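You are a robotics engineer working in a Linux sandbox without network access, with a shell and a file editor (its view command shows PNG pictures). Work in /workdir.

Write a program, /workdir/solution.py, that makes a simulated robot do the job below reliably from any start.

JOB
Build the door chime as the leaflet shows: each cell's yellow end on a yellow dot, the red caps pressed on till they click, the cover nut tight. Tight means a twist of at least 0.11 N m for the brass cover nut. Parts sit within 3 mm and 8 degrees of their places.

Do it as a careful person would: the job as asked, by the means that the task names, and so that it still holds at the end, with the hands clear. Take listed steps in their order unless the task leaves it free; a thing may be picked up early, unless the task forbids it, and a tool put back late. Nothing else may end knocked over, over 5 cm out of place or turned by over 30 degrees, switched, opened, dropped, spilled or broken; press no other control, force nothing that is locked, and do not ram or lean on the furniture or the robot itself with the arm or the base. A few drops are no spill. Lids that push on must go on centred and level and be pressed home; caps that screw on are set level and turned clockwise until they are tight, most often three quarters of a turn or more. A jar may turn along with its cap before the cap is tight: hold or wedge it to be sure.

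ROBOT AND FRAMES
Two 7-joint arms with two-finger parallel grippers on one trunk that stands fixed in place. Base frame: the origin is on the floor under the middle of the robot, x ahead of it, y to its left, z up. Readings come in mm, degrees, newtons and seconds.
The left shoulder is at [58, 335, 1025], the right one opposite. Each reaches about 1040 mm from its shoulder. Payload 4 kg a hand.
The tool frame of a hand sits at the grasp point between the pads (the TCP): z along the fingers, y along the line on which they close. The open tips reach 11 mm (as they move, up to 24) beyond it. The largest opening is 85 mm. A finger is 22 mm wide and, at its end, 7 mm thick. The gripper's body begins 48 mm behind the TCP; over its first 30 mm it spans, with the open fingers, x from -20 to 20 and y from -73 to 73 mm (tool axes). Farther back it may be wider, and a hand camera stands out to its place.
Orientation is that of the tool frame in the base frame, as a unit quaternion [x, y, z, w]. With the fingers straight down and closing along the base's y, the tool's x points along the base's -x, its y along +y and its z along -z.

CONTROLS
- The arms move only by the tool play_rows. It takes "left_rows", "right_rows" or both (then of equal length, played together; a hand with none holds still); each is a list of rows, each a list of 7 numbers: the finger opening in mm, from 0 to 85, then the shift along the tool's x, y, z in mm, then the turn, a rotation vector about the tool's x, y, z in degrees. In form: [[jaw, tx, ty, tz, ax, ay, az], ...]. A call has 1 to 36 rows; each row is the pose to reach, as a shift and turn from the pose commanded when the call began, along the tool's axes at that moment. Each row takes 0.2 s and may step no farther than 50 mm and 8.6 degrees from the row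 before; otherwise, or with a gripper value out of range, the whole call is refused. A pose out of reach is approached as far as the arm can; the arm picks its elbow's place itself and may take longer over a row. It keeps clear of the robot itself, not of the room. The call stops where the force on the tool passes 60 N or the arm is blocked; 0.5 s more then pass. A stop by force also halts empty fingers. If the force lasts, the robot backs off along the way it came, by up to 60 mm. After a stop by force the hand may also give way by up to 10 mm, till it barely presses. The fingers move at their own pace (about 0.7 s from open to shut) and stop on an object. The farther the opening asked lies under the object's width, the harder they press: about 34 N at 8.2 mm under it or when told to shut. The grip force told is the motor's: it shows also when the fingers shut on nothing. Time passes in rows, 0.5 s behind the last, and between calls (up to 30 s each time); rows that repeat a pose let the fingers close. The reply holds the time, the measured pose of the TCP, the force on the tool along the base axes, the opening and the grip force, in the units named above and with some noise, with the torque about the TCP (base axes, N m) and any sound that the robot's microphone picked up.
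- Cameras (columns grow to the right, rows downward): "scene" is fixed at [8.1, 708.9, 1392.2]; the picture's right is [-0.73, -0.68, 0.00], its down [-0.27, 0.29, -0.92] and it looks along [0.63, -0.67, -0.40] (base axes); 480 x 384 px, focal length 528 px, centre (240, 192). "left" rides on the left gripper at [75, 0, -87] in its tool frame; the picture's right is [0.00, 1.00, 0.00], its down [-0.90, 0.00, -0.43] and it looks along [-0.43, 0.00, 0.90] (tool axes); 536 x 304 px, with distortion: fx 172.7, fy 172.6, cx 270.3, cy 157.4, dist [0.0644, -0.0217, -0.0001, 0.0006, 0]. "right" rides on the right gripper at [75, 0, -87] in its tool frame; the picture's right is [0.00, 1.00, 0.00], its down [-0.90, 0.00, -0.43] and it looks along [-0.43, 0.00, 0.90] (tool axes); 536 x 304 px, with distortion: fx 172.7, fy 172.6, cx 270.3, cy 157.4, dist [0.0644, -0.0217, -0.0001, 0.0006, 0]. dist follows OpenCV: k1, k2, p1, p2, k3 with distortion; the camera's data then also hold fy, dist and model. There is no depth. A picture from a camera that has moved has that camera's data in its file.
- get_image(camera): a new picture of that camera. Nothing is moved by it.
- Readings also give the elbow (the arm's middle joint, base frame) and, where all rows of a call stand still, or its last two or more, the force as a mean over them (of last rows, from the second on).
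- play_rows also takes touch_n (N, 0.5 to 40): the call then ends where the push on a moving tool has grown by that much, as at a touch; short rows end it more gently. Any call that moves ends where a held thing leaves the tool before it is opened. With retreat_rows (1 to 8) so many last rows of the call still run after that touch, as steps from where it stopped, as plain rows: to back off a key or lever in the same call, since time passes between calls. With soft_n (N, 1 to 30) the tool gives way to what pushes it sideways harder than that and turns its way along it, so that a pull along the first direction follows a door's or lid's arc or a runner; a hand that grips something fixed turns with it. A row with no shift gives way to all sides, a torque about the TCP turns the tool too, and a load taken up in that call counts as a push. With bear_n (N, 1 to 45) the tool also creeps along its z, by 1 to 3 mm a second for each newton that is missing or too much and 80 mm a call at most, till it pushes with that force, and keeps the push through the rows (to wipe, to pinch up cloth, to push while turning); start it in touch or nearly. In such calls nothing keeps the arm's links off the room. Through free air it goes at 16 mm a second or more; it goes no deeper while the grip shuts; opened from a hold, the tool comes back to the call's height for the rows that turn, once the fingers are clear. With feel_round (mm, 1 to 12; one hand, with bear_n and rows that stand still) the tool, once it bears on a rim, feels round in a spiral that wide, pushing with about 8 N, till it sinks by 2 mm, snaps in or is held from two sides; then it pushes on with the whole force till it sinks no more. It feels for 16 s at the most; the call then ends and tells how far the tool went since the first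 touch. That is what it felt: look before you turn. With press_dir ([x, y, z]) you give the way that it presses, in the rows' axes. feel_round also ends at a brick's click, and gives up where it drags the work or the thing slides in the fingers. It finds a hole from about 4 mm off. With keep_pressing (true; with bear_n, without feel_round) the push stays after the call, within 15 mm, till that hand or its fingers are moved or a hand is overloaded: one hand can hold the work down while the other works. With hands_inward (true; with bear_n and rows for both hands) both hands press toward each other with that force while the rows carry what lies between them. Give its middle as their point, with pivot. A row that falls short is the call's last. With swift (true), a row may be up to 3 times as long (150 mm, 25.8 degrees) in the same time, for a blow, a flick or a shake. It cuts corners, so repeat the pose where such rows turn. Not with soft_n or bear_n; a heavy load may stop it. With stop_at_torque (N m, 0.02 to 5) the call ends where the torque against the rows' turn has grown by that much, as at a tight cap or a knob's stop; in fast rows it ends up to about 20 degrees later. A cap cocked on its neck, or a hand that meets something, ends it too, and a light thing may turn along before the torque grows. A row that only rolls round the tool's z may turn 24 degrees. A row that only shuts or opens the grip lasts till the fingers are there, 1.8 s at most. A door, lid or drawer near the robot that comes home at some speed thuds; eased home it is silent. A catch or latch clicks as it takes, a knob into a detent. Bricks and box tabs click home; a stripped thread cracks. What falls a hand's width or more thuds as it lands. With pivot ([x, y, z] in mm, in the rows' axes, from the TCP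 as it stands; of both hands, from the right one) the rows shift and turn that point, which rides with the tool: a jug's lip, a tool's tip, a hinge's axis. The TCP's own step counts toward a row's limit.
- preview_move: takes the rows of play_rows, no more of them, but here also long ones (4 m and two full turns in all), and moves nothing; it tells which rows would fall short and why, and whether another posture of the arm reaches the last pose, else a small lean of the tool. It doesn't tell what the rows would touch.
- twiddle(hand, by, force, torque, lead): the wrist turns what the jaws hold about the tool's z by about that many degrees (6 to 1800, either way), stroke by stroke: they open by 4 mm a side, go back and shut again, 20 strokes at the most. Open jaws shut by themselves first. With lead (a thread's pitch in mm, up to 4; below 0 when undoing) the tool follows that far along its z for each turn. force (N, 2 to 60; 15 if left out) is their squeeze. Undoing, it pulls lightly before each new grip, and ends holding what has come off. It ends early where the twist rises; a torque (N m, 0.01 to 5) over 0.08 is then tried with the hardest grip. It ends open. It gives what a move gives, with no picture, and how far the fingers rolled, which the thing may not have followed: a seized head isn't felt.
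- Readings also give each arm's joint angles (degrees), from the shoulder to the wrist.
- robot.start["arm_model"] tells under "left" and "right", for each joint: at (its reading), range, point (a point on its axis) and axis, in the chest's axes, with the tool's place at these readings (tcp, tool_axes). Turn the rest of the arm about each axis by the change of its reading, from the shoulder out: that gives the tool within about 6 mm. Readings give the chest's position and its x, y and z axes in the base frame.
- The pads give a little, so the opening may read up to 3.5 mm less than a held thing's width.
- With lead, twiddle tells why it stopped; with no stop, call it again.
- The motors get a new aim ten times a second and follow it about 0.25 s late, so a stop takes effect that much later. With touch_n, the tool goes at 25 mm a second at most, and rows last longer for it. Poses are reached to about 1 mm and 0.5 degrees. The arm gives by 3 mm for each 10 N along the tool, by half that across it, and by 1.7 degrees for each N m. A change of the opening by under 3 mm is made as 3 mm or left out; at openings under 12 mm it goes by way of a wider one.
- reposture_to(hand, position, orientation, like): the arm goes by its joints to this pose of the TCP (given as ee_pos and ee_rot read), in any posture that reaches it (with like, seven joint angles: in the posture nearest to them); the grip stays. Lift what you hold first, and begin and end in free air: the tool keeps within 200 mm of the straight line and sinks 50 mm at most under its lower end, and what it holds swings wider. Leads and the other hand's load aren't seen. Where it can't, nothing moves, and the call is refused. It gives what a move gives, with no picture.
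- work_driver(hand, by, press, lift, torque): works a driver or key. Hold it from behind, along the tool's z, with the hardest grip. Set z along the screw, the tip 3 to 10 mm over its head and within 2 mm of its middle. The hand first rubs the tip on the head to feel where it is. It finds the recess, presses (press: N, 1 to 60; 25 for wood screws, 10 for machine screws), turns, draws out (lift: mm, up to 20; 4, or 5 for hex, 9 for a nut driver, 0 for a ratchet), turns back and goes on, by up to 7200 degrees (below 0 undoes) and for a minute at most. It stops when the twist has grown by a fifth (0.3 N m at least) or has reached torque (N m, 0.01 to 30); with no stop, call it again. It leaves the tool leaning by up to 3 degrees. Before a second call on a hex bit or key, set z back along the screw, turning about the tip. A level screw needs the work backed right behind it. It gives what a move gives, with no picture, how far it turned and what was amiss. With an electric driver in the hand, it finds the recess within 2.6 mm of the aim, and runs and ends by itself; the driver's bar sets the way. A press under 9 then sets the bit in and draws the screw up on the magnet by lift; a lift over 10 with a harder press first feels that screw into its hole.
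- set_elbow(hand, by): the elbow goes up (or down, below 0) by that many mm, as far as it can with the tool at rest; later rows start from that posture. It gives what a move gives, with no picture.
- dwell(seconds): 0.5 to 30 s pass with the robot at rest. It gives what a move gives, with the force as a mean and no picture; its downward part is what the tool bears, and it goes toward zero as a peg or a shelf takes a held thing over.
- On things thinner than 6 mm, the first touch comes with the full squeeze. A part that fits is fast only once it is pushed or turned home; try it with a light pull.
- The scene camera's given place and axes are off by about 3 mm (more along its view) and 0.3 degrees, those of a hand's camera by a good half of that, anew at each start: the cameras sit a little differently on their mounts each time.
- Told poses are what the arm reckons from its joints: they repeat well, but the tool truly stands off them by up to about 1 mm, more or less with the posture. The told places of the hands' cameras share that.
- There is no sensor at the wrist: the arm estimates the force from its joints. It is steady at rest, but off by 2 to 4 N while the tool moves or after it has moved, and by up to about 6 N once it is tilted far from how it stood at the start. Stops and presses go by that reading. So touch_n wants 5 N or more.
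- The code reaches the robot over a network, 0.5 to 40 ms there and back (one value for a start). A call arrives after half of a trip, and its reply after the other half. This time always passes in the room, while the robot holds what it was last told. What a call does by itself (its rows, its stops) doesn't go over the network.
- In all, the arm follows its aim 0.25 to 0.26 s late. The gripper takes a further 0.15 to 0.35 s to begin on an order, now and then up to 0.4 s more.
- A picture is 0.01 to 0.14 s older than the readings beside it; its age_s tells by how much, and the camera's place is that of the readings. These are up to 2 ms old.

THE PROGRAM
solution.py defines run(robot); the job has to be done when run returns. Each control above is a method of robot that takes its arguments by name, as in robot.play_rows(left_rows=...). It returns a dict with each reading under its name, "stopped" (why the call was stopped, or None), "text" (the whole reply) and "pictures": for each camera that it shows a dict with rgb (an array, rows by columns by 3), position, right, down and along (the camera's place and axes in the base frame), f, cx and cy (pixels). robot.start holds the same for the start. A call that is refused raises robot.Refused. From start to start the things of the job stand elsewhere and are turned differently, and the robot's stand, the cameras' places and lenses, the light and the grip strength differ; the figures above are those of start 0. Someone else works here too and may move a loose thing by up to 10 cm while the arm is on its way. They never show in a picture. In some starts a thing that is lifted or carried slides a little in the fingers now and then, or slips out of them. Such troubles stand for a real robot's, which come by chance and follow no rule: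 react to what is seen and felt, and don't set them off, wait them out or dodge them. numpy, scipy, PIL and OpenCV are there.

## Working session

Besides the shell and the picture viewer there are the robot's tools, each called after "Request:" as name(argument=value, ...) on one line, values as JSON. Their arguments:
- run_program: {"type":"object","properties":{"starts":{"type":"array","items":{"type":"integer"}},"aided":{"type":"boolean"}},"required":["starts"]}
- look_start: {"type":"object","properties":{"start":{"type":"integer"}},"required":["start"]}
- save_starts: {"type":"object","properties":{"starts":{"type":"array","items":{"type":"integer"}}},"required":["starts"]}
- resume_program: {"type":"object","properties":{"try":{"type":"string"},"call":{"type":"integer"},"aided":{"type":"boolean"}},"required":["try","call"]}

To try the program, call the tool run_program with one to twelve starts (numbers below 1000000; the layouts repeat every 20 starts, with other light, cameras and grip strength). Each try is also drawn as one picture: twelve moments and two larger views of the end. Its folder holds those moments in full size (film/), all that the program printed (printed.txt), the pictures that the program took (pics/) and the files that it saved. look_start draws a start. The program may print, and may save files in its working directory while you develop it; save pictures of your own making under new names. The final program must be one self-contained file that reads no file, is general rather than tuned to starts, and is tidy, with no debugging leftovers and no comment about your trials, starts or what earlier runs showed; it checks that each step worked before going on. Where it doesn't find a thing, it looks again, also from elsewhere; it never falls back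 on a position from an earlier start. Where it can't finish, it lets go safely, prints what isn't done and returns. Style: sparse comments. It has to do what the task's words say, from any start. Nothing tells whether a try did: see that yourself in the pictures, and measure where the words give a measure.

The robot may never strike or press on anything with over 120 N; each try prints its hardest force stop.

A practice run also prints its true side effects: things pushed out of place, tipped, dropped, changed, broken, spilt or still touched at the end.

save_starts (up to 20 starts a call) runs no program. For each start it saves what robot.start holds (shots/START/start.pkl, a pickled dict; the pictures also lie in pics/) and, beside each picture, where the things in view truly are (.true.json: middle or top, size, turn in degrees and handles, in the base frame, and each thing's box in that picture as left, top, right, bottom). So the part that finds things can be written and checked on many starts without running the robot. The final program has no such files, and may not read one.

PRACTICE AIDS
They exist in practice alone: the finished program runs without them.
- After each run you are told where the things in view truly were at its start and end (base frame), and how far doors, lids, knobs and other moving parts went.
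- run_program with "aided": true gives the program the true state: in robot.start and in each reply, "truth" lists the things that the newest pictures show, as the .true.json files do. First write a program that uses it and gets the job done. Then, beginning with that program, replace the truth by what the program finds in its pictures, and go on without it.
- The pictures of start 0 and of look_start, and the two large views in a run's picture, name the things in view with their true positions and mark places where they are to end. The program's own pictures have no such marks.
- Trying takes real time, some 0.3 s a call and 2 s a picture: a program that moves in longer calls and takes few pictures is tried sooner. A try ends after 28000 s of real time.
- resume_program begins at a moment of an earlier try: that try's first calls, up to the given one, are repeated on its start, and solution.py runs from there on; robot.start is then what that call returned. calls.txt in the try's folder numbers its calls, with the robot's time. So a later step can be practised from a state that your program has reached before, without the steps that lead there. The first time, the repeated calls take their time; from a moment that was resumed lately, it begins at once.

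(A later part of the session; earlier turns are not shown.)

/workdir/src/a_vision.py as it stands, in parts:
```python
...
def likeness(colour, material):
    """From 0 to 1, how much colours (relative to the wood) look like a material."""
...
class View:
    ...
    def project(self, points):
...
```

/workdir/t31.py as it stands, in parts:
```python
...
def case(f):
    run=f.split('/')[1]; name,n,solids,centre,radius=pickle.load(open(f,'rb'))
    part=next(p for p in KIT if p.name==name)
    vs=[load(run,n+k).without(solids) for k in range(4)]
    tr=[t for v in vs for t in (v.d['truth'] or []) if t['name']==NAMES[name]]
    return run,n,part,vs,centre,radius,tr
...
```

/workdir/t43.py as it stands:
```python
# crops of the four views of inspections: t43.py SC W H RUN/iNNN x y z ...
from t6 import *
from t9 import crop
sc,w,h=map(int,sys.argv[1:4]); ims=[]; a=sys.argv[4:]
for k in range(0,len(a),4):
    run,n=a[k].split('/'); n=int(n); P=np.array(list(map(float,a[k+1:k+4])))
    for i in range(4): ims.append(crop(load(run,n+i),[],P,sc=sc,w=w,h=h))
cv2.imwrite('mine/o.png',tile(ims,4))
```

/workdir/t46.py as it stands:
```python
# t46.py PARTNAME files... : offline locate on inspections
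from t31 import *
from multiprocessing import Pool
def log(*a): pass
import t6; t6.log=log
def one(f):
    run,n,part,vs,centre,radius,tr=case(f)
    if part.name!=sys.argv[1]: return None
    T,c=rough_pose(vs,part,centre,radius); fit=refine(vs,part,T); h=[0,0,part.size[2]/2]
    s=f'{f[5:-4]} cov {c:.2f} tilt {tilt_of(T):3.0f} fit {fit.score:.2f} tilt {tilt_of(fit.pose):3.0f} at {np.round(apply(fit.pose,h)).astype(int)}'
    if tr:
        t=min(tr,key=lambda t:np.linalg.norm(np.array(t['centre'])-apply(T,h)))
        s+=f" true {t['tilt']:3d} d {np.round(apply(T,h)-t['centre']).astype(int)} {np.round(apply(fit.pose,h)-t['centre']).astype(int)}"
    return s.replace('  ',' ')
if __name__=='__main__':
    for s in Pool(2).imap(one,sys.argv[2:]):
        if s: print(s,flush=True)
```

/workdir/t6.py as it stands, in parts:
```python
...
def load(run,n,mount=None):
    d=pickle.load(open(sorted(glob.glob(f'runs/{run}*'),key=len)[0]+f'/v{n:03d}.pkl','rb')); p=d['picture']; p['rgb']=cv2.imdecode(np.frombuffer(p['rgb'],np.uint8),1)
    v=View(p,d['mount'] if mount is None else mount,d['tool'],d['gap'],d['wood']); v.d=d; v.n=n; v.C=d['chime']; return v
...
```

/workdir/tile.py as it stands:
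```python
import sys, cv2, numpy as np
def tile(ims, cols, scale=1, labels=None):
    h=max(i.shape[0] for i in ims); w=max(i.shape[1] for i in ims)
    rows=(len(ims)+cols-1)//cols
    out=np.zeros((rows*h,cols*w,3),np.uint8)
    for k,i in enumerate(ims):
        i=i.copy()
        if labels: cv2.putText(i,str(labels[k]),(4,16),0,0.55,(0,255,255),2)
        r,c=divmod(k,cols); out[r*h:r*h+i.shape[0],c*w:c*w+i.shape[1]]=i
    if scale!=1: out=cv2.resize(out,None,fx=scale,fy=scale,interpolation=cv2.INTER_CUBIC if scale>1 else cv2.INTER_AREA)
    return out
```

```bash
cd /workdir && sed -n 272,345p runs/031_start0/log.txt | cut -c1-200; ls runs/031_start0 | grep -v '^v' 
```

```text
[ 458 c203] STEP coil
[ 458 c203] plan coil right 8.86 [201.26  88.09   0.  ] [ 0.    0.   40.58  0.    0.    0.  ]
[ 462 c204]     r at [191.08  40.21  96.2 ] yaw 102 tilt 0.4 err [ 0.15 -1.83  0.2 ] F [ 1.39 -0.81  0.7 ] gap 36.0 0.0 j 33 42 49 64 -30 86 -69 spl -105  
[ 463 c205]     r at [201.55  87.43  75.8 ] yaw 95 tilt 0.3 err [ 0.29 -0.66  0.22] F [-0.1  0.   0. ] gap 36.0 0.1 j 27 49 48 53 -34 89 -76 spl -95  
[ 464 c206]   view 42 right hover coil
[ 464 c206] seen [ 0.76 -1.    0.    0.   -0.    0.51] [0.7204301075268817]
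[ 465 c207]     r at [200.36  89.04  57.  ] yaw 95 tilt 0.3 err [-0.07  0.02 -0.58] F [-0.1  0.1  1.6] gap 36.0 0.0 j 28 50 49 55 -35 87 -75 spl -100  
[ 466 c208]     r at [200.15  88.04  40.5 ] yaw 95 tilt 0.4 err [-0.28 -0.98 -0.08] F [ 1.09 -1.01  0.  ] gap 36.0 0.0 j 28 51 48 57 -36 85 -74 spl -102 {'touch_n': 7} 
[ 467 c209]     r at [200.55  88.34  41.1 ] yaw 95 tilt 0.4 err [ 0.26 -0.19  0.56] F [ 1.09 -1.21 -0.3 ] gap 26.8 31.4 j 28 51 48 57 -36 85 -74 spl -102  
[ 469 c210]     r at [200.35  88.34  52.8 ] yaw 95 tilt 0.3 err [-0.07 -0.1  -0.02] F [ 0.29 -0.7  -1.1 ] gap 26.8 31.2 j 28 50 48 55 -35 87 -75 spl -100  
[ 469 c210] INJECT coil [200.1   42.96  72.07]
[ 471 c211]     r at [176.8   43.22  73.3 ] yaw 126 tilt 0.2 err [100.29   2.09 -18.08] F [1.11 0.69 1.1 ] gap 34.0 0.0 j 32 42 43 65 -28 82 -47 spl -96  
[ 471 c211] SLIPPED coil
[ 474 c212]     r at [190.87  38.71 114.8 ] yaw 73 tilt 0.4 err [-0.21  0.1  -0.7 ] F [ 0.19 -1.7   0.9 ] gap 85.2 0.1 j 36 43 56 62 -34 90 -96 spl -115  
[ 475 c213]   view 43 right stray coil
[ 478 c214]     r at [181.41  57.29 113.9 ] yaw 162 tilt 0.2 err [ 0.   -0.21 -1.6 ] F [ 0.19 -0.9  -0.6 ] gap 85.2 0.0 j 26 42 34 55 -22 89 -16 spl -67  
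[ 478 c215]   view 44 right stray coil
[ 482 c216]     r at [162.14  47.84 115.3 ] yaw -107 tilt 0.1 err [-0.39  0.01 -0.2 ] F [ 0.49 -0.7   0.2 ] gap 85.2 0.0 j 20 39 14 56 -9 86 64 spl -26  
[ 483 c217]   view 45 right stray coil
[ 486 c218]     r at [172.09  29.16 115.5 ] yaw -17 tilt 0.3 err [-0.1   0.21  0.  ] F [ 0.5 -0.4  0.1] gap 85.2 0.1 j 11 36 -4 62 2 83 149 spl 11  
[ 486 c219]   view 46 right stray coil
[ 492 c220]     r at [ -0.2 -20.6 129.3] yaw 0 tilt 0.4 err [-0.52 -0.83 -0.7 ] F [-0.31 -0.7   0.1 ] gap 85.2 0.1 j 27 39 -10 54 6 88 146 spl 24  
[ 492 c221]   view 47 right stray coil
[ 494 c222]     r at [171.07 -11.33 129.7 ] yaw -15 tilt 0.1 err [ 0.69 -0.49 -0.3 ] F [0.5 0.1 1.3] gap 85.2 0.1 j 11 30 -5 69 3 81 149 spl 14  
[ 495 c223]   view 48 right stray coil
[ 496 c224]     r at [290.58 -10.97 129.9 ] yaw -29 tilt 0.2 err [ 0.2   0.64 -0.1 ] F [ 0.89 -0.71  0.9 ] gap 85.2 0.0 j 0 27 0 73 -0 80 151 spl 3  
[ 497 c225]   view 49 right stray coil
[ 498 c226]     r at [281.67 128.51 180.2 ] yaw -28 tilt 24.8 err [0.4  0.06 0.2 ] F [ 0.99 -1.51  0.  ] gap 85.2 0.0 j 10 31 3 62 13 67 141 spl -3  
[ 499 c227]   view 50 right stray coil
[ 500 c228]     r at [190.97 128.91 179.4 ] yaw -20 tilt 24.9 err [-0.3  -0.11 -0.6 ] F [ 1.49 -1.21  0.4 ] gap 85.2 0.1 j 17 33 2 60 14 68 141 spl -1  
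[ 501 c229]   view 51 right stray coil
[ 502 c229] stock coil []
[ 505 c230]     r at [ 309.01 -174.22  199.4 ] yaw -60 tilt 0.3 err [ 0.36 -0.2  -0.7 ] F [ 0.29 -1.1   0.6 ] gap 85.2 0.0 j 6 3 10 92 -1 84 124 spl -3  
[ 507 c231]     l at [-170.41   -9.62  129.  ] yaw 8 tilt 0.4 err [-0.1   0.42 -1.  ] F [-0.49  1.1   0.2 ] gap 84.8 0.0 j 14 34 -13 63 7 84 146 spl 32  
[ 508 c232]   view 52 left stray coil
[ 509 c233]     l at [-340.71   -9.68  130.2 ] yaw 27 tilt 0.2 err [-0.41 -0.44  0.2 ] F [-0.8  0.1 -0.1] gap 84.8 0.0 j -2 27 -7 73 3 80 148 spl 17  
[ 510 c234]   view 53 left stray coil
[ 511 c235]     l at [-420.15  130.91  169.6 ] yaw 35 tilt 25.0 err [-0.5  -0.22 -0.4 ] F [ 1.2  -0.51  0.6 ] gap 84.8 0.1 j 2 32 -0 64 16 65 139 spl 4  
[ 512 c236]   view 54 left stray coil
[ 513 c237]     l at [-259.8    90.43  159.7 ] yaw 20 tilt 19.9 err [ 0.04  0.05 -0.3 ] F [-0.09  1.5   0.  ] gap 84.8 0.1 j 13 30 -5 66 16 68 140 spl 14  
[ 513 c238]   view 55 left stray coil
[ 514 c238] stock coil []
[ 515 c239]     l at [ -0.07 -36.26 114.8 ] yaw -0 tilt 0.2 err [ 0.38 -0.43 -0.7 ] F [0.2 0.6 0.7] gap 84.8 0.1 j 32 44 -14 48 10 90 138 spl 32  
[ 516 c240]   view 56 left stray coil
[ 518 c241]     l at [ 14.62 -21.35 115.7 ] yaw 90 tilt 0.2 err [-0.02 -0.43  0.2 ] F [-0.71 -1.   -1.3 ] gap 84.8 0.0 j 38 47 2 40 -2 94 53 spl 1  
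[ 519 c242]   view 57 left stray coil
[ 521 c243]     l at [ -0.28  -6.06 115.6 ] yaw -180 tilt 0.3 err [-0.02 -0.23  0.1 ] F [-0.21 -1.9  -0.7 ] gap 84.8 0.1 j 42 48 20 39 -14 95 -30 spl -29  
[ 522 c244]   view 58 left stray coil
[ 531 c245]     l at [-15.37 -20.57 115.6 ] yaw -90 tilt 0.3 err [-0.02  0.17  0.1 ] F [0.  0.  0.6] gap 84.8 0.0 j 49 45 37 48 -25 92 -112 spl -67  
[ 532 c246]   view 59 left stray coil
[ 532 c246] chime [-0.56  0.18 -0.07] 0.82 173 [0.12 0.08 0.07] -0.19
[ 536 c247]     l at [-165.29  -22.04  115.2 ] yaw -84 tilt 0.2 err [-0.6  -0.04 -0.3 ] F [-0.1  0.5  0. ] gap 84.8 0.1 j 43 34 40 70 -21 83 -102 spl -82  
[ 537 c248]   view 60 left stray coil
[ 540 c249]     l at [-151.21   -5.61  115.9 ] yaw -174 tilt 0.2 err [ 0.06 -0.03  0.4 ] F [-1.   0.4  0.3] gap 84.8 0.1 j 32 35 19 64 -11 83 -21 spl -37  
[ 540 c250]   view 61 left stray coil
[ 542 c251]     l at [-134.47  -18.59  115.3 ] yaw 96 tilt 0.1 err [ 0.37  0.41 -0.2 ] F [ 0.   0.5 -0.2] gap 84.8 0.0 j 24 34 -1 65 1 82 59 spl 6  
[ 543 c252]   view 62 left stray coil
[ 545 c253]     l at [-147.96  -35.53  115.4 ] yaw 6 tilt 0.1 err [ 0.31 -0.1  -0.1 ] F [-0.4  0.5 -0.1] gap 84.8 0.1 j 12 33 -23 69 12 80 140 spl 53  
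[ 546 c254]   view 63 left stray coil
[ 550 c255]     l at [-148.16  -35.63  115.4 ] yaw 6 tilt 0.1 err [0. 0. 0.] F [0.4 0.6 0.3] gap 84.8 0.1 j 22 31 -3 70 2 80 148 spl 11 FOLLOW 
[ 552 c256]     l at [-431.71 -170.05  199.4 ] yaw 40 tilt 0.2 err [-0.17  0.7  -0.7 ] F [-0.4  0.9  0.5] gap 84.8 0.0 j -1 4 12 91 -1 84 152 spl -5  
[ 553 c257]     r at [148.1  -35.05 114.5 ] yaw -13 tilt 0.3 err [ 0.68  0.26 -1.  ] F [ 1.59 -1.31 -0.5 ] gap 85.2 0.1 j 17 28 -1 75 0 77 150 spl 5  
[ 554 c258]   view 64 right stray coil
[ 556 c259]     r at [136.31 -16.87 114.8 ] yaw -103 tilt 0.5 err [-0.    0.36 -0.7 ] F [ 0.89 -1.91 -0.4 ] gap 85.2 0.0 j 29 31 19 71 -9 80 66 spl -37  
[ 557 c260]   view 65 right stray coil
[ 559 c261]     r at [154.68  -6.39 115.4 ] yaw 167 tilt 0.3 err [ 0.29 -0.26 -0.1 ] F [ 0.09 -1.1   0.3 ] gap 85.2 0.1 j 38 34 41 70 -22 83 -12 spl -85  
[ 560 c262]   view 66 right stray coil
[ 562 c263]     r at [165.47 -24.16 115.4 ] yaw 77 tilt 0.2 err [-0.03  0.04 -0.1 ] F [-0.5 -0.1  0.6] gap 85.2 0.1 j 48 37 63 76 -33 86 -92 spl -137  
[ 563 c264]   view 67 right stray coil
[ 565 c264] located coil 0.21 0.34 94 [ 654.17 -238.06  922.32] 177.7
[ 567 c265]     r at [219.68  39.08 115.7 ] yaw 70 tilt 0.1 err [0.49 0.35 0.2 ] F [ 0.69 -0.8  -0.3 ] gap 85.2 0.1 j 35 44 62 62 -38 92 -93 spl -128  
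[ 567 c266]   view 68 right stray coil
[ 570 c267]     r at [210.21  58.35 115.3 ] yaw 160 tilt 0.2 err [-0.22  0.3  -0.2 ] F [ 1.49 -0.91  0.3 ] gap 85.2 0.0 j 26 42 41 56 -26 90 -14 spl -80  
[ 571 c268]   view 69 right stray coil
calls.txt
film
film.png
i028.pkl
i032.pkl
i036.pkl
i043.pkl
i056.pkl
i060.pkl
i064.pkl
i068.pkl
i072.pkl
i076.pkl
i089.pkl
i093.pkl
i097.pkl
i101.pkl
i105.pkl
i118.pkl
i122.pkl
i126.pkl
i130.pkl
i134.pkl
log.txt
pics
printed.txt
solution.py
state120.bin
state142.bin
state203.bin
state51.bin
state72.bin
state96.bin
```

```bash
cd /workdir && sed -n 278,304p runs/031_start8/log.txt | cut -c1-260
```

```text
[ 455 c206]     r at [-187.13  -59.96  114.9 ] yaw -90 tilt 0.2 err [ 0.49 -0.08 -0.6 ] F [ 1.   0.7 -0.9] gap 85.3 0.1 j 46 50 -15 35 12 96 36 spl 29  
[ 456 c207]   view 41 right stray coil
[ 458 c208]     r at [-172.75  -74.78  115.6 ] yaw -0 tilt 0.2 err [-0.11  0.12  0.1 ] F [-0.  -0.3 -0.3] gap 85.3 0.0 j 40 48 -31 43 23 94 119 spl 61  
[ 459 c209]   view 42 right stray coil
[ 461 c209] located coil 0.23 0.42 112 [472.15 140.11 919.89] 94.07
[ 461 c209] resting -0.51 94.07 -0.5 0.32 True 0.0
[ 461 c209] RETRIEVE coil 21.75 62 3.0 4.0 3.99 5.53 73.0 [-172.68  -52.04   -0.54   -0.74    0.7   -87.42]
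[ 464 c210]     r at [-172.85  -74.88  115.6 ] yaw -0 tilt 0.2 err [0. 0. 0.] F [-0.3  0.1  0.2] gap 85.3 0.1 j 42 47 -26 43 19 93 121 spl 52 FOLLOW 
[ 474 c211]     r at [-170.52  -53.78  111.3 ] yaw -169 tilt 12.0 err [ 0.35 -0.18 -0.14] F [ 0.1  0.3 -1.8] gap 70.4 0.0 j 43 56 -6 23 -6 108 -37 spl 12  
[ 475 c212]     r at [-171.72  -51.68   72.  ] yaw -176 tilt 14.1 err [-0.01  0.19  0.04] F [ 1.1 -1.4  0. ] gap 70.4 0.0 j 42 58 -5 26 -7 104 -43 spl 11  
[ 476 c213]     r at [-172.92  -51.58   55.4 ] yaw -177 tilt 14.6 err [-0.76 -0.11  1.53] F [-0.7 -0.9  0.3] gap 70.4 0.1 j 42 60 -5 26 -7 104 -43 spl 11  
[ 478 c214]     r at [-172.02  -51.48   23.3 ] yaw -177 tilt 15.1 err [ 0.3  -0.15 -0.47] F [1.3 0.7 0.1] gap 70.4 0.1 j 42 61 -5 30 -6 100 -43 spl 11 {'touch_n': 7} 
[ 480 c215]     r at [-172.22  -50.98   23.7 ] yaw -177 tilt 15.1 err [-0.05  0.43  0.16] F [ 1.8 -0.  -0.2] gap 61.5 29.8 j 42 61 -5 30 -7 100 -43 spl 12  
[ 481 c216]     r at [-172.02  -50.78   35.3 ] yaw -177 tilt 15.1 err [ 0.17  0.41 -0.32] F [-0.2 -0.4 -1.5] gap 61.5 29.5 j 42 61 -5 28 -7 102 -43 spl 11  
[ 482 c216] release 72.75 10.1 [146.76 -82.07  23.84] 129.85 57.96
[ 482 c216] PUT BACK
[ 489 c217]     r at [147.33 -84.68  65.4 ] yaw -107 tilt 49.4 err [-1.59 -2.   21.56] F [ 0.5  2.1 -2. ] gap 61.5 29.5 j -51 26 -49 124 -51 38 121 spl 112  the right upper arm leant on something, up to 48 N | hardest press of base, trunk or arm so far: 39 N |
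[ 495 c218]     r at [148.23 -83.98 107.2 ] yaw -107 tilt 54.0 err [-0.68 -1.3  63.36] F [-0.09  3.4  -2.7 ] gap 61.5 29.4 j -58 24 -53 122 -52 45 120 spl 113 {'touch_n': 15} the right upper arm leant on something, up to 43 N | hardest press of base, trunk or 
[ 502 c219]     r at [148.21 -94.98 209.2 ] yaw -107 tilt 0.0 err [-0.  -0.3 -0.3] F [-0.1  0.7 -1.4] gap 61.5 29.6 j 4 13 -23 80 5 88 46 spl 31 {'touch_n': 20} hardest press of base, trunk or arm so far: 39 N
[ 503 c220]     r at [148.51 -94.98 209.  ] yaw -107 tilt 0.0 err [0. 0. 0.] F [-0.  -0.2 -1.6] gap 61.5 29.1 j 14 12 -10 80 2 88 50 spl 14 FOLLOW hardest press of base, trunk or arm so far: 39 N
[ 514 c221]     r at [148.23 -83.08  43.3 ] yaw -108 tilt 58.1 err [-0.68 -0.4  -0.54] F [-2.79  3.3  -1.  ] gap 61.5 29.4 j -43 31 -32 129 -69 46 147 spl 91 {'touch_n': 15} hardest press of base, trunk or arm so far: 39 N
[ 518 c222]     r at [149.74 -81.38  27.5 ] yaw -104 tilt 56.8 err [0.82 1.29 8.66] F [-0.7  3.1 -1.2] gap 61.5 29.9 j -39 32 -28 130 -72 45 153 spl 82 {'touch_n': 7} the right upper arm leant on something, up to 76 N | hardest press of base, trunk or arm so f
[ 519 c223]     r at [149.64 -81.38  27.5 ] yaw -104 tilt 56.8 err [-0.1  0.   0. ] F [-0.6  3.2 -0.4] gap 74.1 0.2 j -39 32 -28 130 -72 45 153 spl 83  hardest press of base, trunk or arm so far: 74 N
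[ 519 c224]     r at [150.34 -81.08  77.9 ] yaw -105 tilt 56.7 err [0.65 0.3  0.34] F [-0.7  2.  -1.4] gap 74.1 0.1 j -40 23 -28 127 -67 51 141 spl 63  hardest press of base, trunk or arm so far: 74 N
[ 520 c225]     r at [150.04 -81.18  77.5 ] yaw -104 tilt 56.8 err [0. 0. 0.] F [-1.2  1.7 -2.1] gap 74.1 0.0 j -29 21 -14 127 -70 57 144 spl 33 FOLLOW hardest press of base, trunk or arm so far: 74 N
[ 524 c226]     r at [147.84 -75.48 115.9 ] yaw -9 tilt 0.2 err [-0.05 -0.08  0.4 ] F [ 1.   0.5 -0.3] gap 84.7 0.1 j 5 18 -22 91 7 72 143 spl 39  hardest press of base, trunk or arm so far: 74 N
[ 525 c227]   view 43 right stray coil
```

```bash
cd /workdir && python3 t43.py 3 64 50 031_start0/43 654 -238 922 031_start0/68 654 -238 922 && cat t31.py && python3 t46.py coil runs/031_start0/i043.pkl runs/031_start0/i064.pkl runs/031_start0/i068.pkl
```

```text
from t6 import *
import os
NAMES={'cell':'green chime cell','clamp':'blue cell clamp','coil':'striker coil','grommet':'rubber grommet','long bar':'long tone bar','short bar':'short tone bar','cap':'red push cap','cover':'brown chime cover','nut':'brass cover nut'}
def case(f):
    run=f.split('/')[1]; name,n,solids,centre,radius=pickle.load(open(f,'rb'))
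    part=next(p for p in KIT if p.name==name)
    vs=[load(run,n+k).without(solids) for k in range(4)]
    tr=[t for v in vs for t in (v.d['truth'] or []) if t['name']==NAMES[name]]
    return run,n,part,vs,centre,radius,tr
if __name__=='__main__':
    f=sys.argv[1]; run,n,part,vs,centre,radius,tr=case(f); print(tr[0]); print({t['name'] for t in vs[0].d['truth']})
031_start0/i043 cov -0.00 tilt 105 fit 0.31 tilt 105 at [432 -77 988]
031_start0/i064 cov 0.21 tilt 177 fit 0.34 tilt 178 at [ 654 -238 922]
031_start0/i068 cov 0.06 tilt 176 fit 0.35 tilt 177 at [ 654 -239 923]
```

View /workdir/mine/o.png

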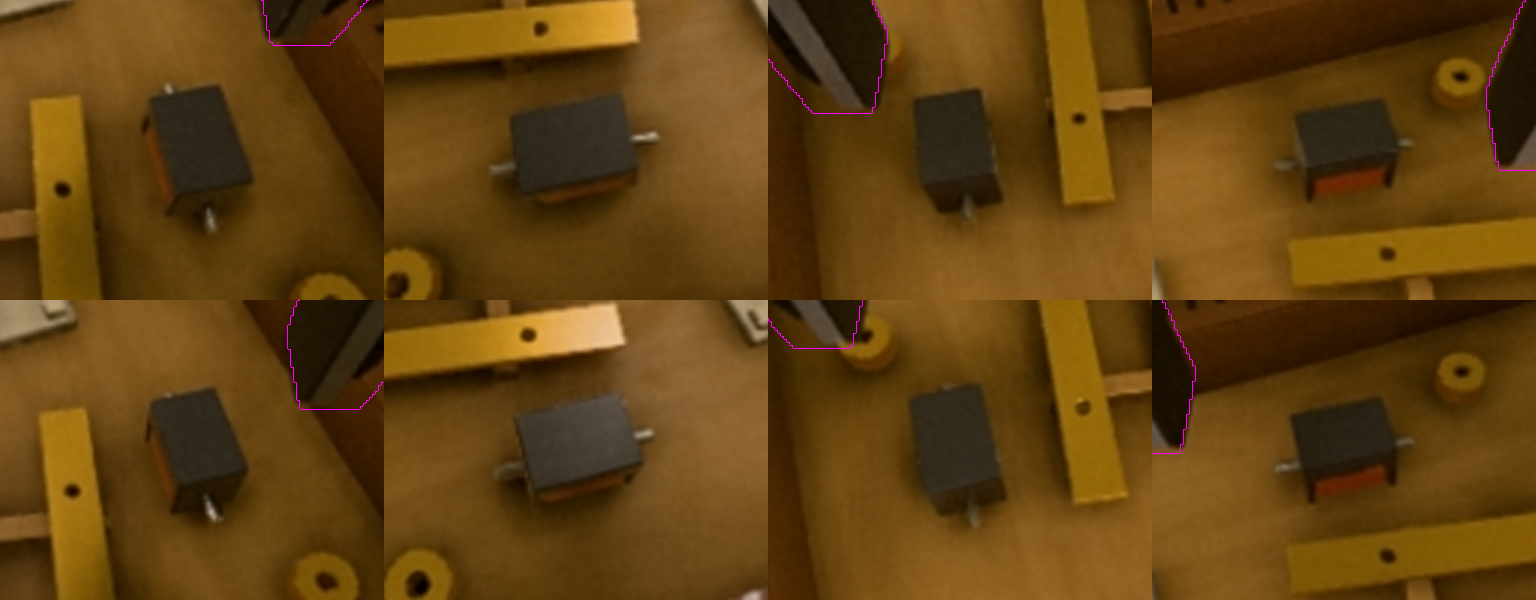

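```bash
cd /workdir && cat > t54.py <<'E'
from t31 import *
import glob
for f in sorted(glob.glob('runs/*/i*.pkl')):
    name=pickle.load(open(f,'rb'))[0]
    if name==sys.argv[1]: print(f,end=' ')
E
python3 t54.py coil > coil_cases.txt; wc -w coil_cases.txt; time python3 t46.py coil $(cat coil_cases.txt) > coil_base.txt; cat coil_base.txt | cut -c1-130
```

```text
66 coil_cases.txt
023_start3/i030 cov 0.32 tilt 25 fit 0.56 tilt 26 at [ 479 -215 924] true 22 d [ 0 1 -1] [-1 1 0]
023_start3/i034 cov 0.32 tilt 20 fit 0.55 tilt 25 at [ 479 -215 924] true 22 d [-1 -1 -1] [-1 1 0]
023_start3/i038 cov 0.31 tilt 20 fit 0.56 tilt 22 at [ 478 -218 923] true 19 d [ 0 0 -1] [-1 1 0]
023_start3/i042 cov 0.18 tilt  4 fit 0.52 tilt  1 at [ 479 -221 919] true  0 d [0 0 0] [ 0 0 -1]
023_start3/i046 cov 0.16 tilt  7 fit 0.53 tilt  4 at [377 -37 918] true  0 d [-1 -2 1] [-1 -1 -2]
023_start3/i050 cov 0.17 tilt  9 fit 0.56 tilt  3 at [376 -37 919] true  0 d [ 1 -2 1] [ 0 -1 -1]
023_start4/i082 cov 0.42 tilt 66 fit 0.42 tilt 59 at [ 513 -204 933] true 58 d [ 3 1 -1] [2 0 1]
023_start4/i086 cov 0.39 tilt 74 fit 0.39 tilt 64 at [ 513 -204 933] true 58 d [ 4 -1 -2] [2 0 1]
023_start4/i090 cov 0.39 tilt 76 fit 0.42 tilt 69 at [ 515 -204 934] true 61 d [ 3 0 -2] [1 0 2]
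023_start4/i094 cov 0.39 tilt 71 fit 0.41 tilt 65 at [ 516 -204 933] true 59 d [ 2 0 -2] [1 0 1]
023_start4/i098 cov 0.39 tilt 70 fit 0.39 tilt 62 at [ 517 -203 934] true 57 d [ 3 -1 -2] [1 0 2]
023_start4/i102 cov 0.39 tilt 76 fit 0.34 tilt 68 at [ 519 -204 934] true 60 d [ 4 -1 -2] [ 2 -1 2]
023_start4/i106 cov 0.39 tilt 63 fit 0.41 tilt 64 at [ 521 -203 933] true 60 d [ 1 -1 -1] [1 0 1]
023_start4/i110 cov 0.39 tilt 61 fit 0.37 tilt 63 at [ 523 -203 933] true 60 d [ 3 -1 -2] [2 0 1]
023_start4/i114 cov 0.40 tilt 76 fit 0.32 tilt 70 at [ 524 -202 933] true 61 d [ 3 -1 -2] [1 0 1]
023_start4/i118 cov 0.39 tilt 62 fit 0.41 tilt 65 at [ 525 -202 933] true 61 d [ 2 0 -2] [1 0 1]
023_start4/i122 cov 0.39 tilt 57 fit 0.42 tilt 61 at [ 527 -202 932] true 61 d [ 5 -2 -6] [1 0 0]
023_start4/i126 cov 0.39 tilt 71 fit 0.36 tilt 65 at [ 528 -201 934] true 60 d [ 3 0 -2] [1 0 2]
023_start7/i045 cov 0.15 tilt  4 fit 0.56 tilt  2 at [ 602 -274 919] true  0 d [1 0 0] [ 1 1 -1]
023_start7/i051 cov 0.16 tilt  5 fit 0.56 tilt  4 at [ 602 -274 919] true  0 d [0 1 0] [ 0 1 -1]
023_start9/i030 cov 0.36 tilt 88 fit 0.43 tilt 89 at [ 510 -246 919] true 90 d [ 0 -1 -1] [ 0 -1 0]
023_start9/i034 cov 0.26 tilt 96 fit 0.44 tilt 99 at [ 510 -246 919] true 90 d [ 1 -2 0] [ 0 -1 0]
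023_start9/i045 cov 0.26 tilt 96 fit 0.46 tilt 99 at [ 510 -246 919] true 90 d [ 1 -1 0] [ 0 -1 0]
023_start9/i055 cov 0.28 tilt 97 fit 0.43 tilt 93 at [ 510 -246 920] true 90 d [ 0 -2 0] [ 0 -1 1]
024_start0/i043 cov 0.28 tilt 94 fit 0.43 tilt 96 at [ 696 -163 919] true 90 d [0 3 0] [0 2 0]
024_start0/i047 cov 0.30 tilt 88 fit 0.47 tilt 91 at [ 696 -164 919] true 90 d [0 1 0] [0 1 0]
024_start0/i051 cov 0.25 tilt 89 fit 0.46 tilt 91 at [517 142 921] true 90 d [ 0 1 -1] [0 2 2]
024_start0/i055 cov 0.23 tilt  2 fit 0.58 tilt  3 at [513 153 919] true  0 d [ 0 0 -1] [ 0 1 -1]
024_start3/i035 cov 0.31 tilt 26 fit 0.49 tilt 24 at [ 498 -211 923] true 27 d [ 0 1 -1] [-1 1 -1]
024_start3/i039 cov 0.32 tilt 22 fit 0.51 tilt 25 at [ 498 -211 923] true 27 d [ 0 0 -1] [-1 1 -1]
024_start3/i043 cov 0.15 tilt  4 fit 0.49 tilt  5 at [ 378 -187 918] true  0 d [1 0 0] [ 1 0 -2]
024_start8/i040 cov 0.26 tilt 20 fit 0.21 tilt 21 at [ 525 -128 927] true 23 d [ 5 6 -8] [ 3 4 -8]
024_start8/i053 cov 0.40 tilt 21 fit 0.44 tilt 12 at [ 520 -128 935] true 23 d [ 0 5 -6] [-2 4 0]
024_start8/i057 cov 0.35 tilt 19 fit 0.50 tilt 21 at [ 524 -131 935] true 23 d [ 3 0 -2] [2 1 0]
024_start8/i061 cov 0.17 tilt  8 fit 0.48 tilt  5 at [ 431 -162 918] true  0 d [2 0 1] [ 2 1 -2]
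024_start9/i030 cov 0.34 tilt 86 fit 0.44 tilt 82 at [ 476 -277 922] true 72 d [-3 -2 -3] [-2 -2 -1]
024_start9/i034 cov 0.35 tilt 69 fit 0.47 tilt 69 at [ 476 -275 923] true 72 d [-1 -1 -1] [-2 0 0]
024_start9/i038 cov 0.23 tilt 88 fit 0.50 tilt 91 at [328 114 920] true 90 d [ 0 -1 0] [-1 -1 1]
024_start9/i042 cov 0.20 tilt  0 fit 0.65 tilt  5 at [330 90 919] true  0 d [ 1 -1 -1] [-1 -1 -1]
031_start0/i043 cov -0.00 tilt 105 fit 0.31 tilt 105 at [432 -77 988]
031_start0/i056 cov 0.00 tilt 86 fit 0.00 tilt 86 at [ 727 -192 1015]
031_start0/i060 cov 0.00 tilt 20 fit 0.00 tilt 20 at [ 723 -36 1015]
031_start0/i064 cov 0.21 tilt 177 fit 0.34 tilt 178 at [ 654 -238 922]
031_start0/i068 cov 0.06 tilt 176 fit 0.35 tilt 177 at [ 654 -239 923]
031_start0/i072 cov -0.00 tilt 44 fit 0.00 tilt 44 at [717 429 992]
031_start0/i076 cov -0.00 tilt 101 fit 0.25 tilt 101 at [ 705 -177 991]
031_start0/i089 cov 0.00 tilt 84 fit 0.00 tilt 84 at [ 724 -272 1014]
031_start0/i093 cov 0.00 tilt 133 fit 0.00 tilt 133 at [ 384 -113 1022]
031_start0/i097 cov -0.00 tilt 103 fit 0.22 tilt 103 at [382 -82 985]
031_start0/i101 cov -0.00 tilt 106 fit 0.21 tilt 107 at [385 99 996]
031_start0/i105 cov 0.00 tilt 68 fit 0.00 tilt 68 at [ 398 -558 1000]
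031_start0/i118 cov 0.00 tilt 87 fit 0.00 tilt 87 at [ 378 -146 1010]
031_start0/i122 cov -0.00 tilt 32 fit 0.31 tilt 34 at [369 80 991]
031_start0/i126 cov 0.00 tilt 58 fit 0.00 tilt 58 at [ 743  36 1011]
031_start0/i130 cov -0.00 tilt 114 fit 0.10 tilt 114 at [721 500 982]
031_start0/i134 cov -0.00 tilt 98 fit 0.17 tilt 99 at [ 388 -120 993]
031_start3/i030 cov 0.25 tilt 17 fit 0.58 tilt 17 at [ 519 -180 930] true 17 d [-1 -1 -2] [-1 -1 -1]
031_start3/i034 cov 0.15 tilt  6 fit 0.57 tilt  2 at [439 114 919] true  0 d [ 0 -1 0] [ 0 -1 -1]
031_start4/i045 cov 0.28 tilt 90 fit 0.44 tilt 96 at [ 496 -275 919] true 90 d [0 0 0] [0 1 0]
031_start4/i049 cov 0.17 tilt  0 fit 0.56 tilt  2 at [403 97 919] true  0 d [ 1 -2 -1] [ 0 0 -1]
031_start5/i073 cov 0.36 tilt  9 fit 0.47 tilt 12 at [ 465 -164 930] true 12 d [ 2 0 -4] [ 0 0 -2]
031_start5/i077 cov 0.30 tilt 10 fit 0.52 tilt 14 at [ 465 -165 930] true 12 d [ 2 -1 -5] [ 0 -1 -2]
031_start5/i081 cov 0.09 tilt  0 fit 0.57 tilt  3 at [367 140 918] true  0 d [ 0 -1 -1] [-1 0 -2]
031_start8/i035 cov 0.31 tilt 127 fit 0.37 tilt 135 at [ 519 -160 927] true 124 d [ 2 -1 -1] [1 0 2]
031_start8/i039 cov 0.23 tilt 88 fit 0.42 tilt 94 at [472 140 920] true 90 d [1 0 0] [-1 0 1]
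031_start8/i043 cov 0.20 tilt  0 fit 0.58 tilt  3 at [ 447 -181 919] true  0 d [1 0 0] [ 1 0 -1]
real	2m11.622s
user	4m10.544s
sys	0m6.021s
```

```bash
cd /workdir && cat t6.py | head -30; cat > t55.py <<'E'
from t31 import *
from t9 import crop
rows=[]
for a in sys.argv[1:]:
    f,x,y,z=a.split(',')
    run,n,part,vs,centre,radius,tr=case('runs/'+f+'.pkl')
    P=np.array([x,y,z],float); ims=[]
    for v in vs:
        px=v.project(P); 
        def cut(img):
            M=np.float32([[1,0,32-px[0]],[0,1,25-px[1]]]); return cv2.resize(cv2.warpAffine(img,M,(64,50)),None,fx=3,fy=3,interpolation=cv2.INTER_NEAREST)
        ims.append(cut(v.rgb[...,::-1].astype(np.uint8)))
        o=np.maximum(likeness(v.colour,'orange'),likeness(v.colour,'red')); g=likeness(v.colour,'grey')
        ims.append(cut((np.dstack([g,g*0.5,o])*255*v.clear[...,None]).astype(np.uint8)))
    rows.append(np.hstack(ims))
cv2.imwrite('mine/o.png',np.vstack(rows))
E
python3 t55.py 031_start5/i081,367,140,919 031_start3/i034,439,114,919 023_start7/i045,602,-274,919 031_start0/i043,654,-238,922 031_start0/i068,654,-238,922 031_start8/i039,472,140,920
```

```text
import glob,pickle,time,sys
for f in sorted(glob.glob('src/[abcd]_*.py')): exec(compile(open(f).read(),f,'exec'))
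from tile import tile
np.set_printoptions(precision=2,suppress=True,linewidth=200)
def log(*a): print(*a)
def load(run,n,mount=None):
    d=pickle.load(open(sorted(glob.glob(f'runs/{run}*'),key=len)[0]+f'/v{n:03d}.pkl','rb')); p=d['picture']; p['rgb']=cv2.imdecode(np.frombuffer(p['rgb'],np.uint8),1)
    v=View(p,d['mount'] if mount is None else mount,d['tool'],d['gap'],d['wood']); v.d=d; v.n=n; v.C=d['chime']; return v
def draw(v,items=(),sc=2,reach=1.5,mask=True):
    im=cv2.resize(v.rgb[...,::-1].astype(np.uint8),None,fx=sc,fy=sc,interpolation=cv2.INTER_CUBIC)
    if mask:
        cs,_=cv2.findContours(cv2.resize(v.clear,None,fx=sc,fy=sc,interpolation=cv2.INTER_NEAREST),cv2.RETR_LIST,cv2.CHAIN_APPROX_NONE); cv2.drawContours(im,cs,-1,(255,0,255),1)
    for shape,T in items:
        p,n,ed,w=find_edges(v,shape,T,reach); uv=v.project(apply(T,p))
        for a,b,k in zip(uv,ed,w):
            ok=np.linalg.norm(a-b)<.7 and k>.2
            cv2.circle(im,tuple(np.round((a+.5)*sc-.5).astype(int)),1 if sc>2 else 0,(0,255,0) if ok else (0,0,255),-1)
    return np.ascontiguousarray(im[::-1,::-1])
if __name__=='__main__':
    run=sys.argv[1]; sc=float(sys.argv[2]); cols=int(sys.argv[3]); ns=[int(a) for a in sys.argv[4:]]
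    cv2.imwrite('mine/o.png',tile([draw(load(run,n),sc=sc,mask=False) for n in ns],cols,1,ns))
```

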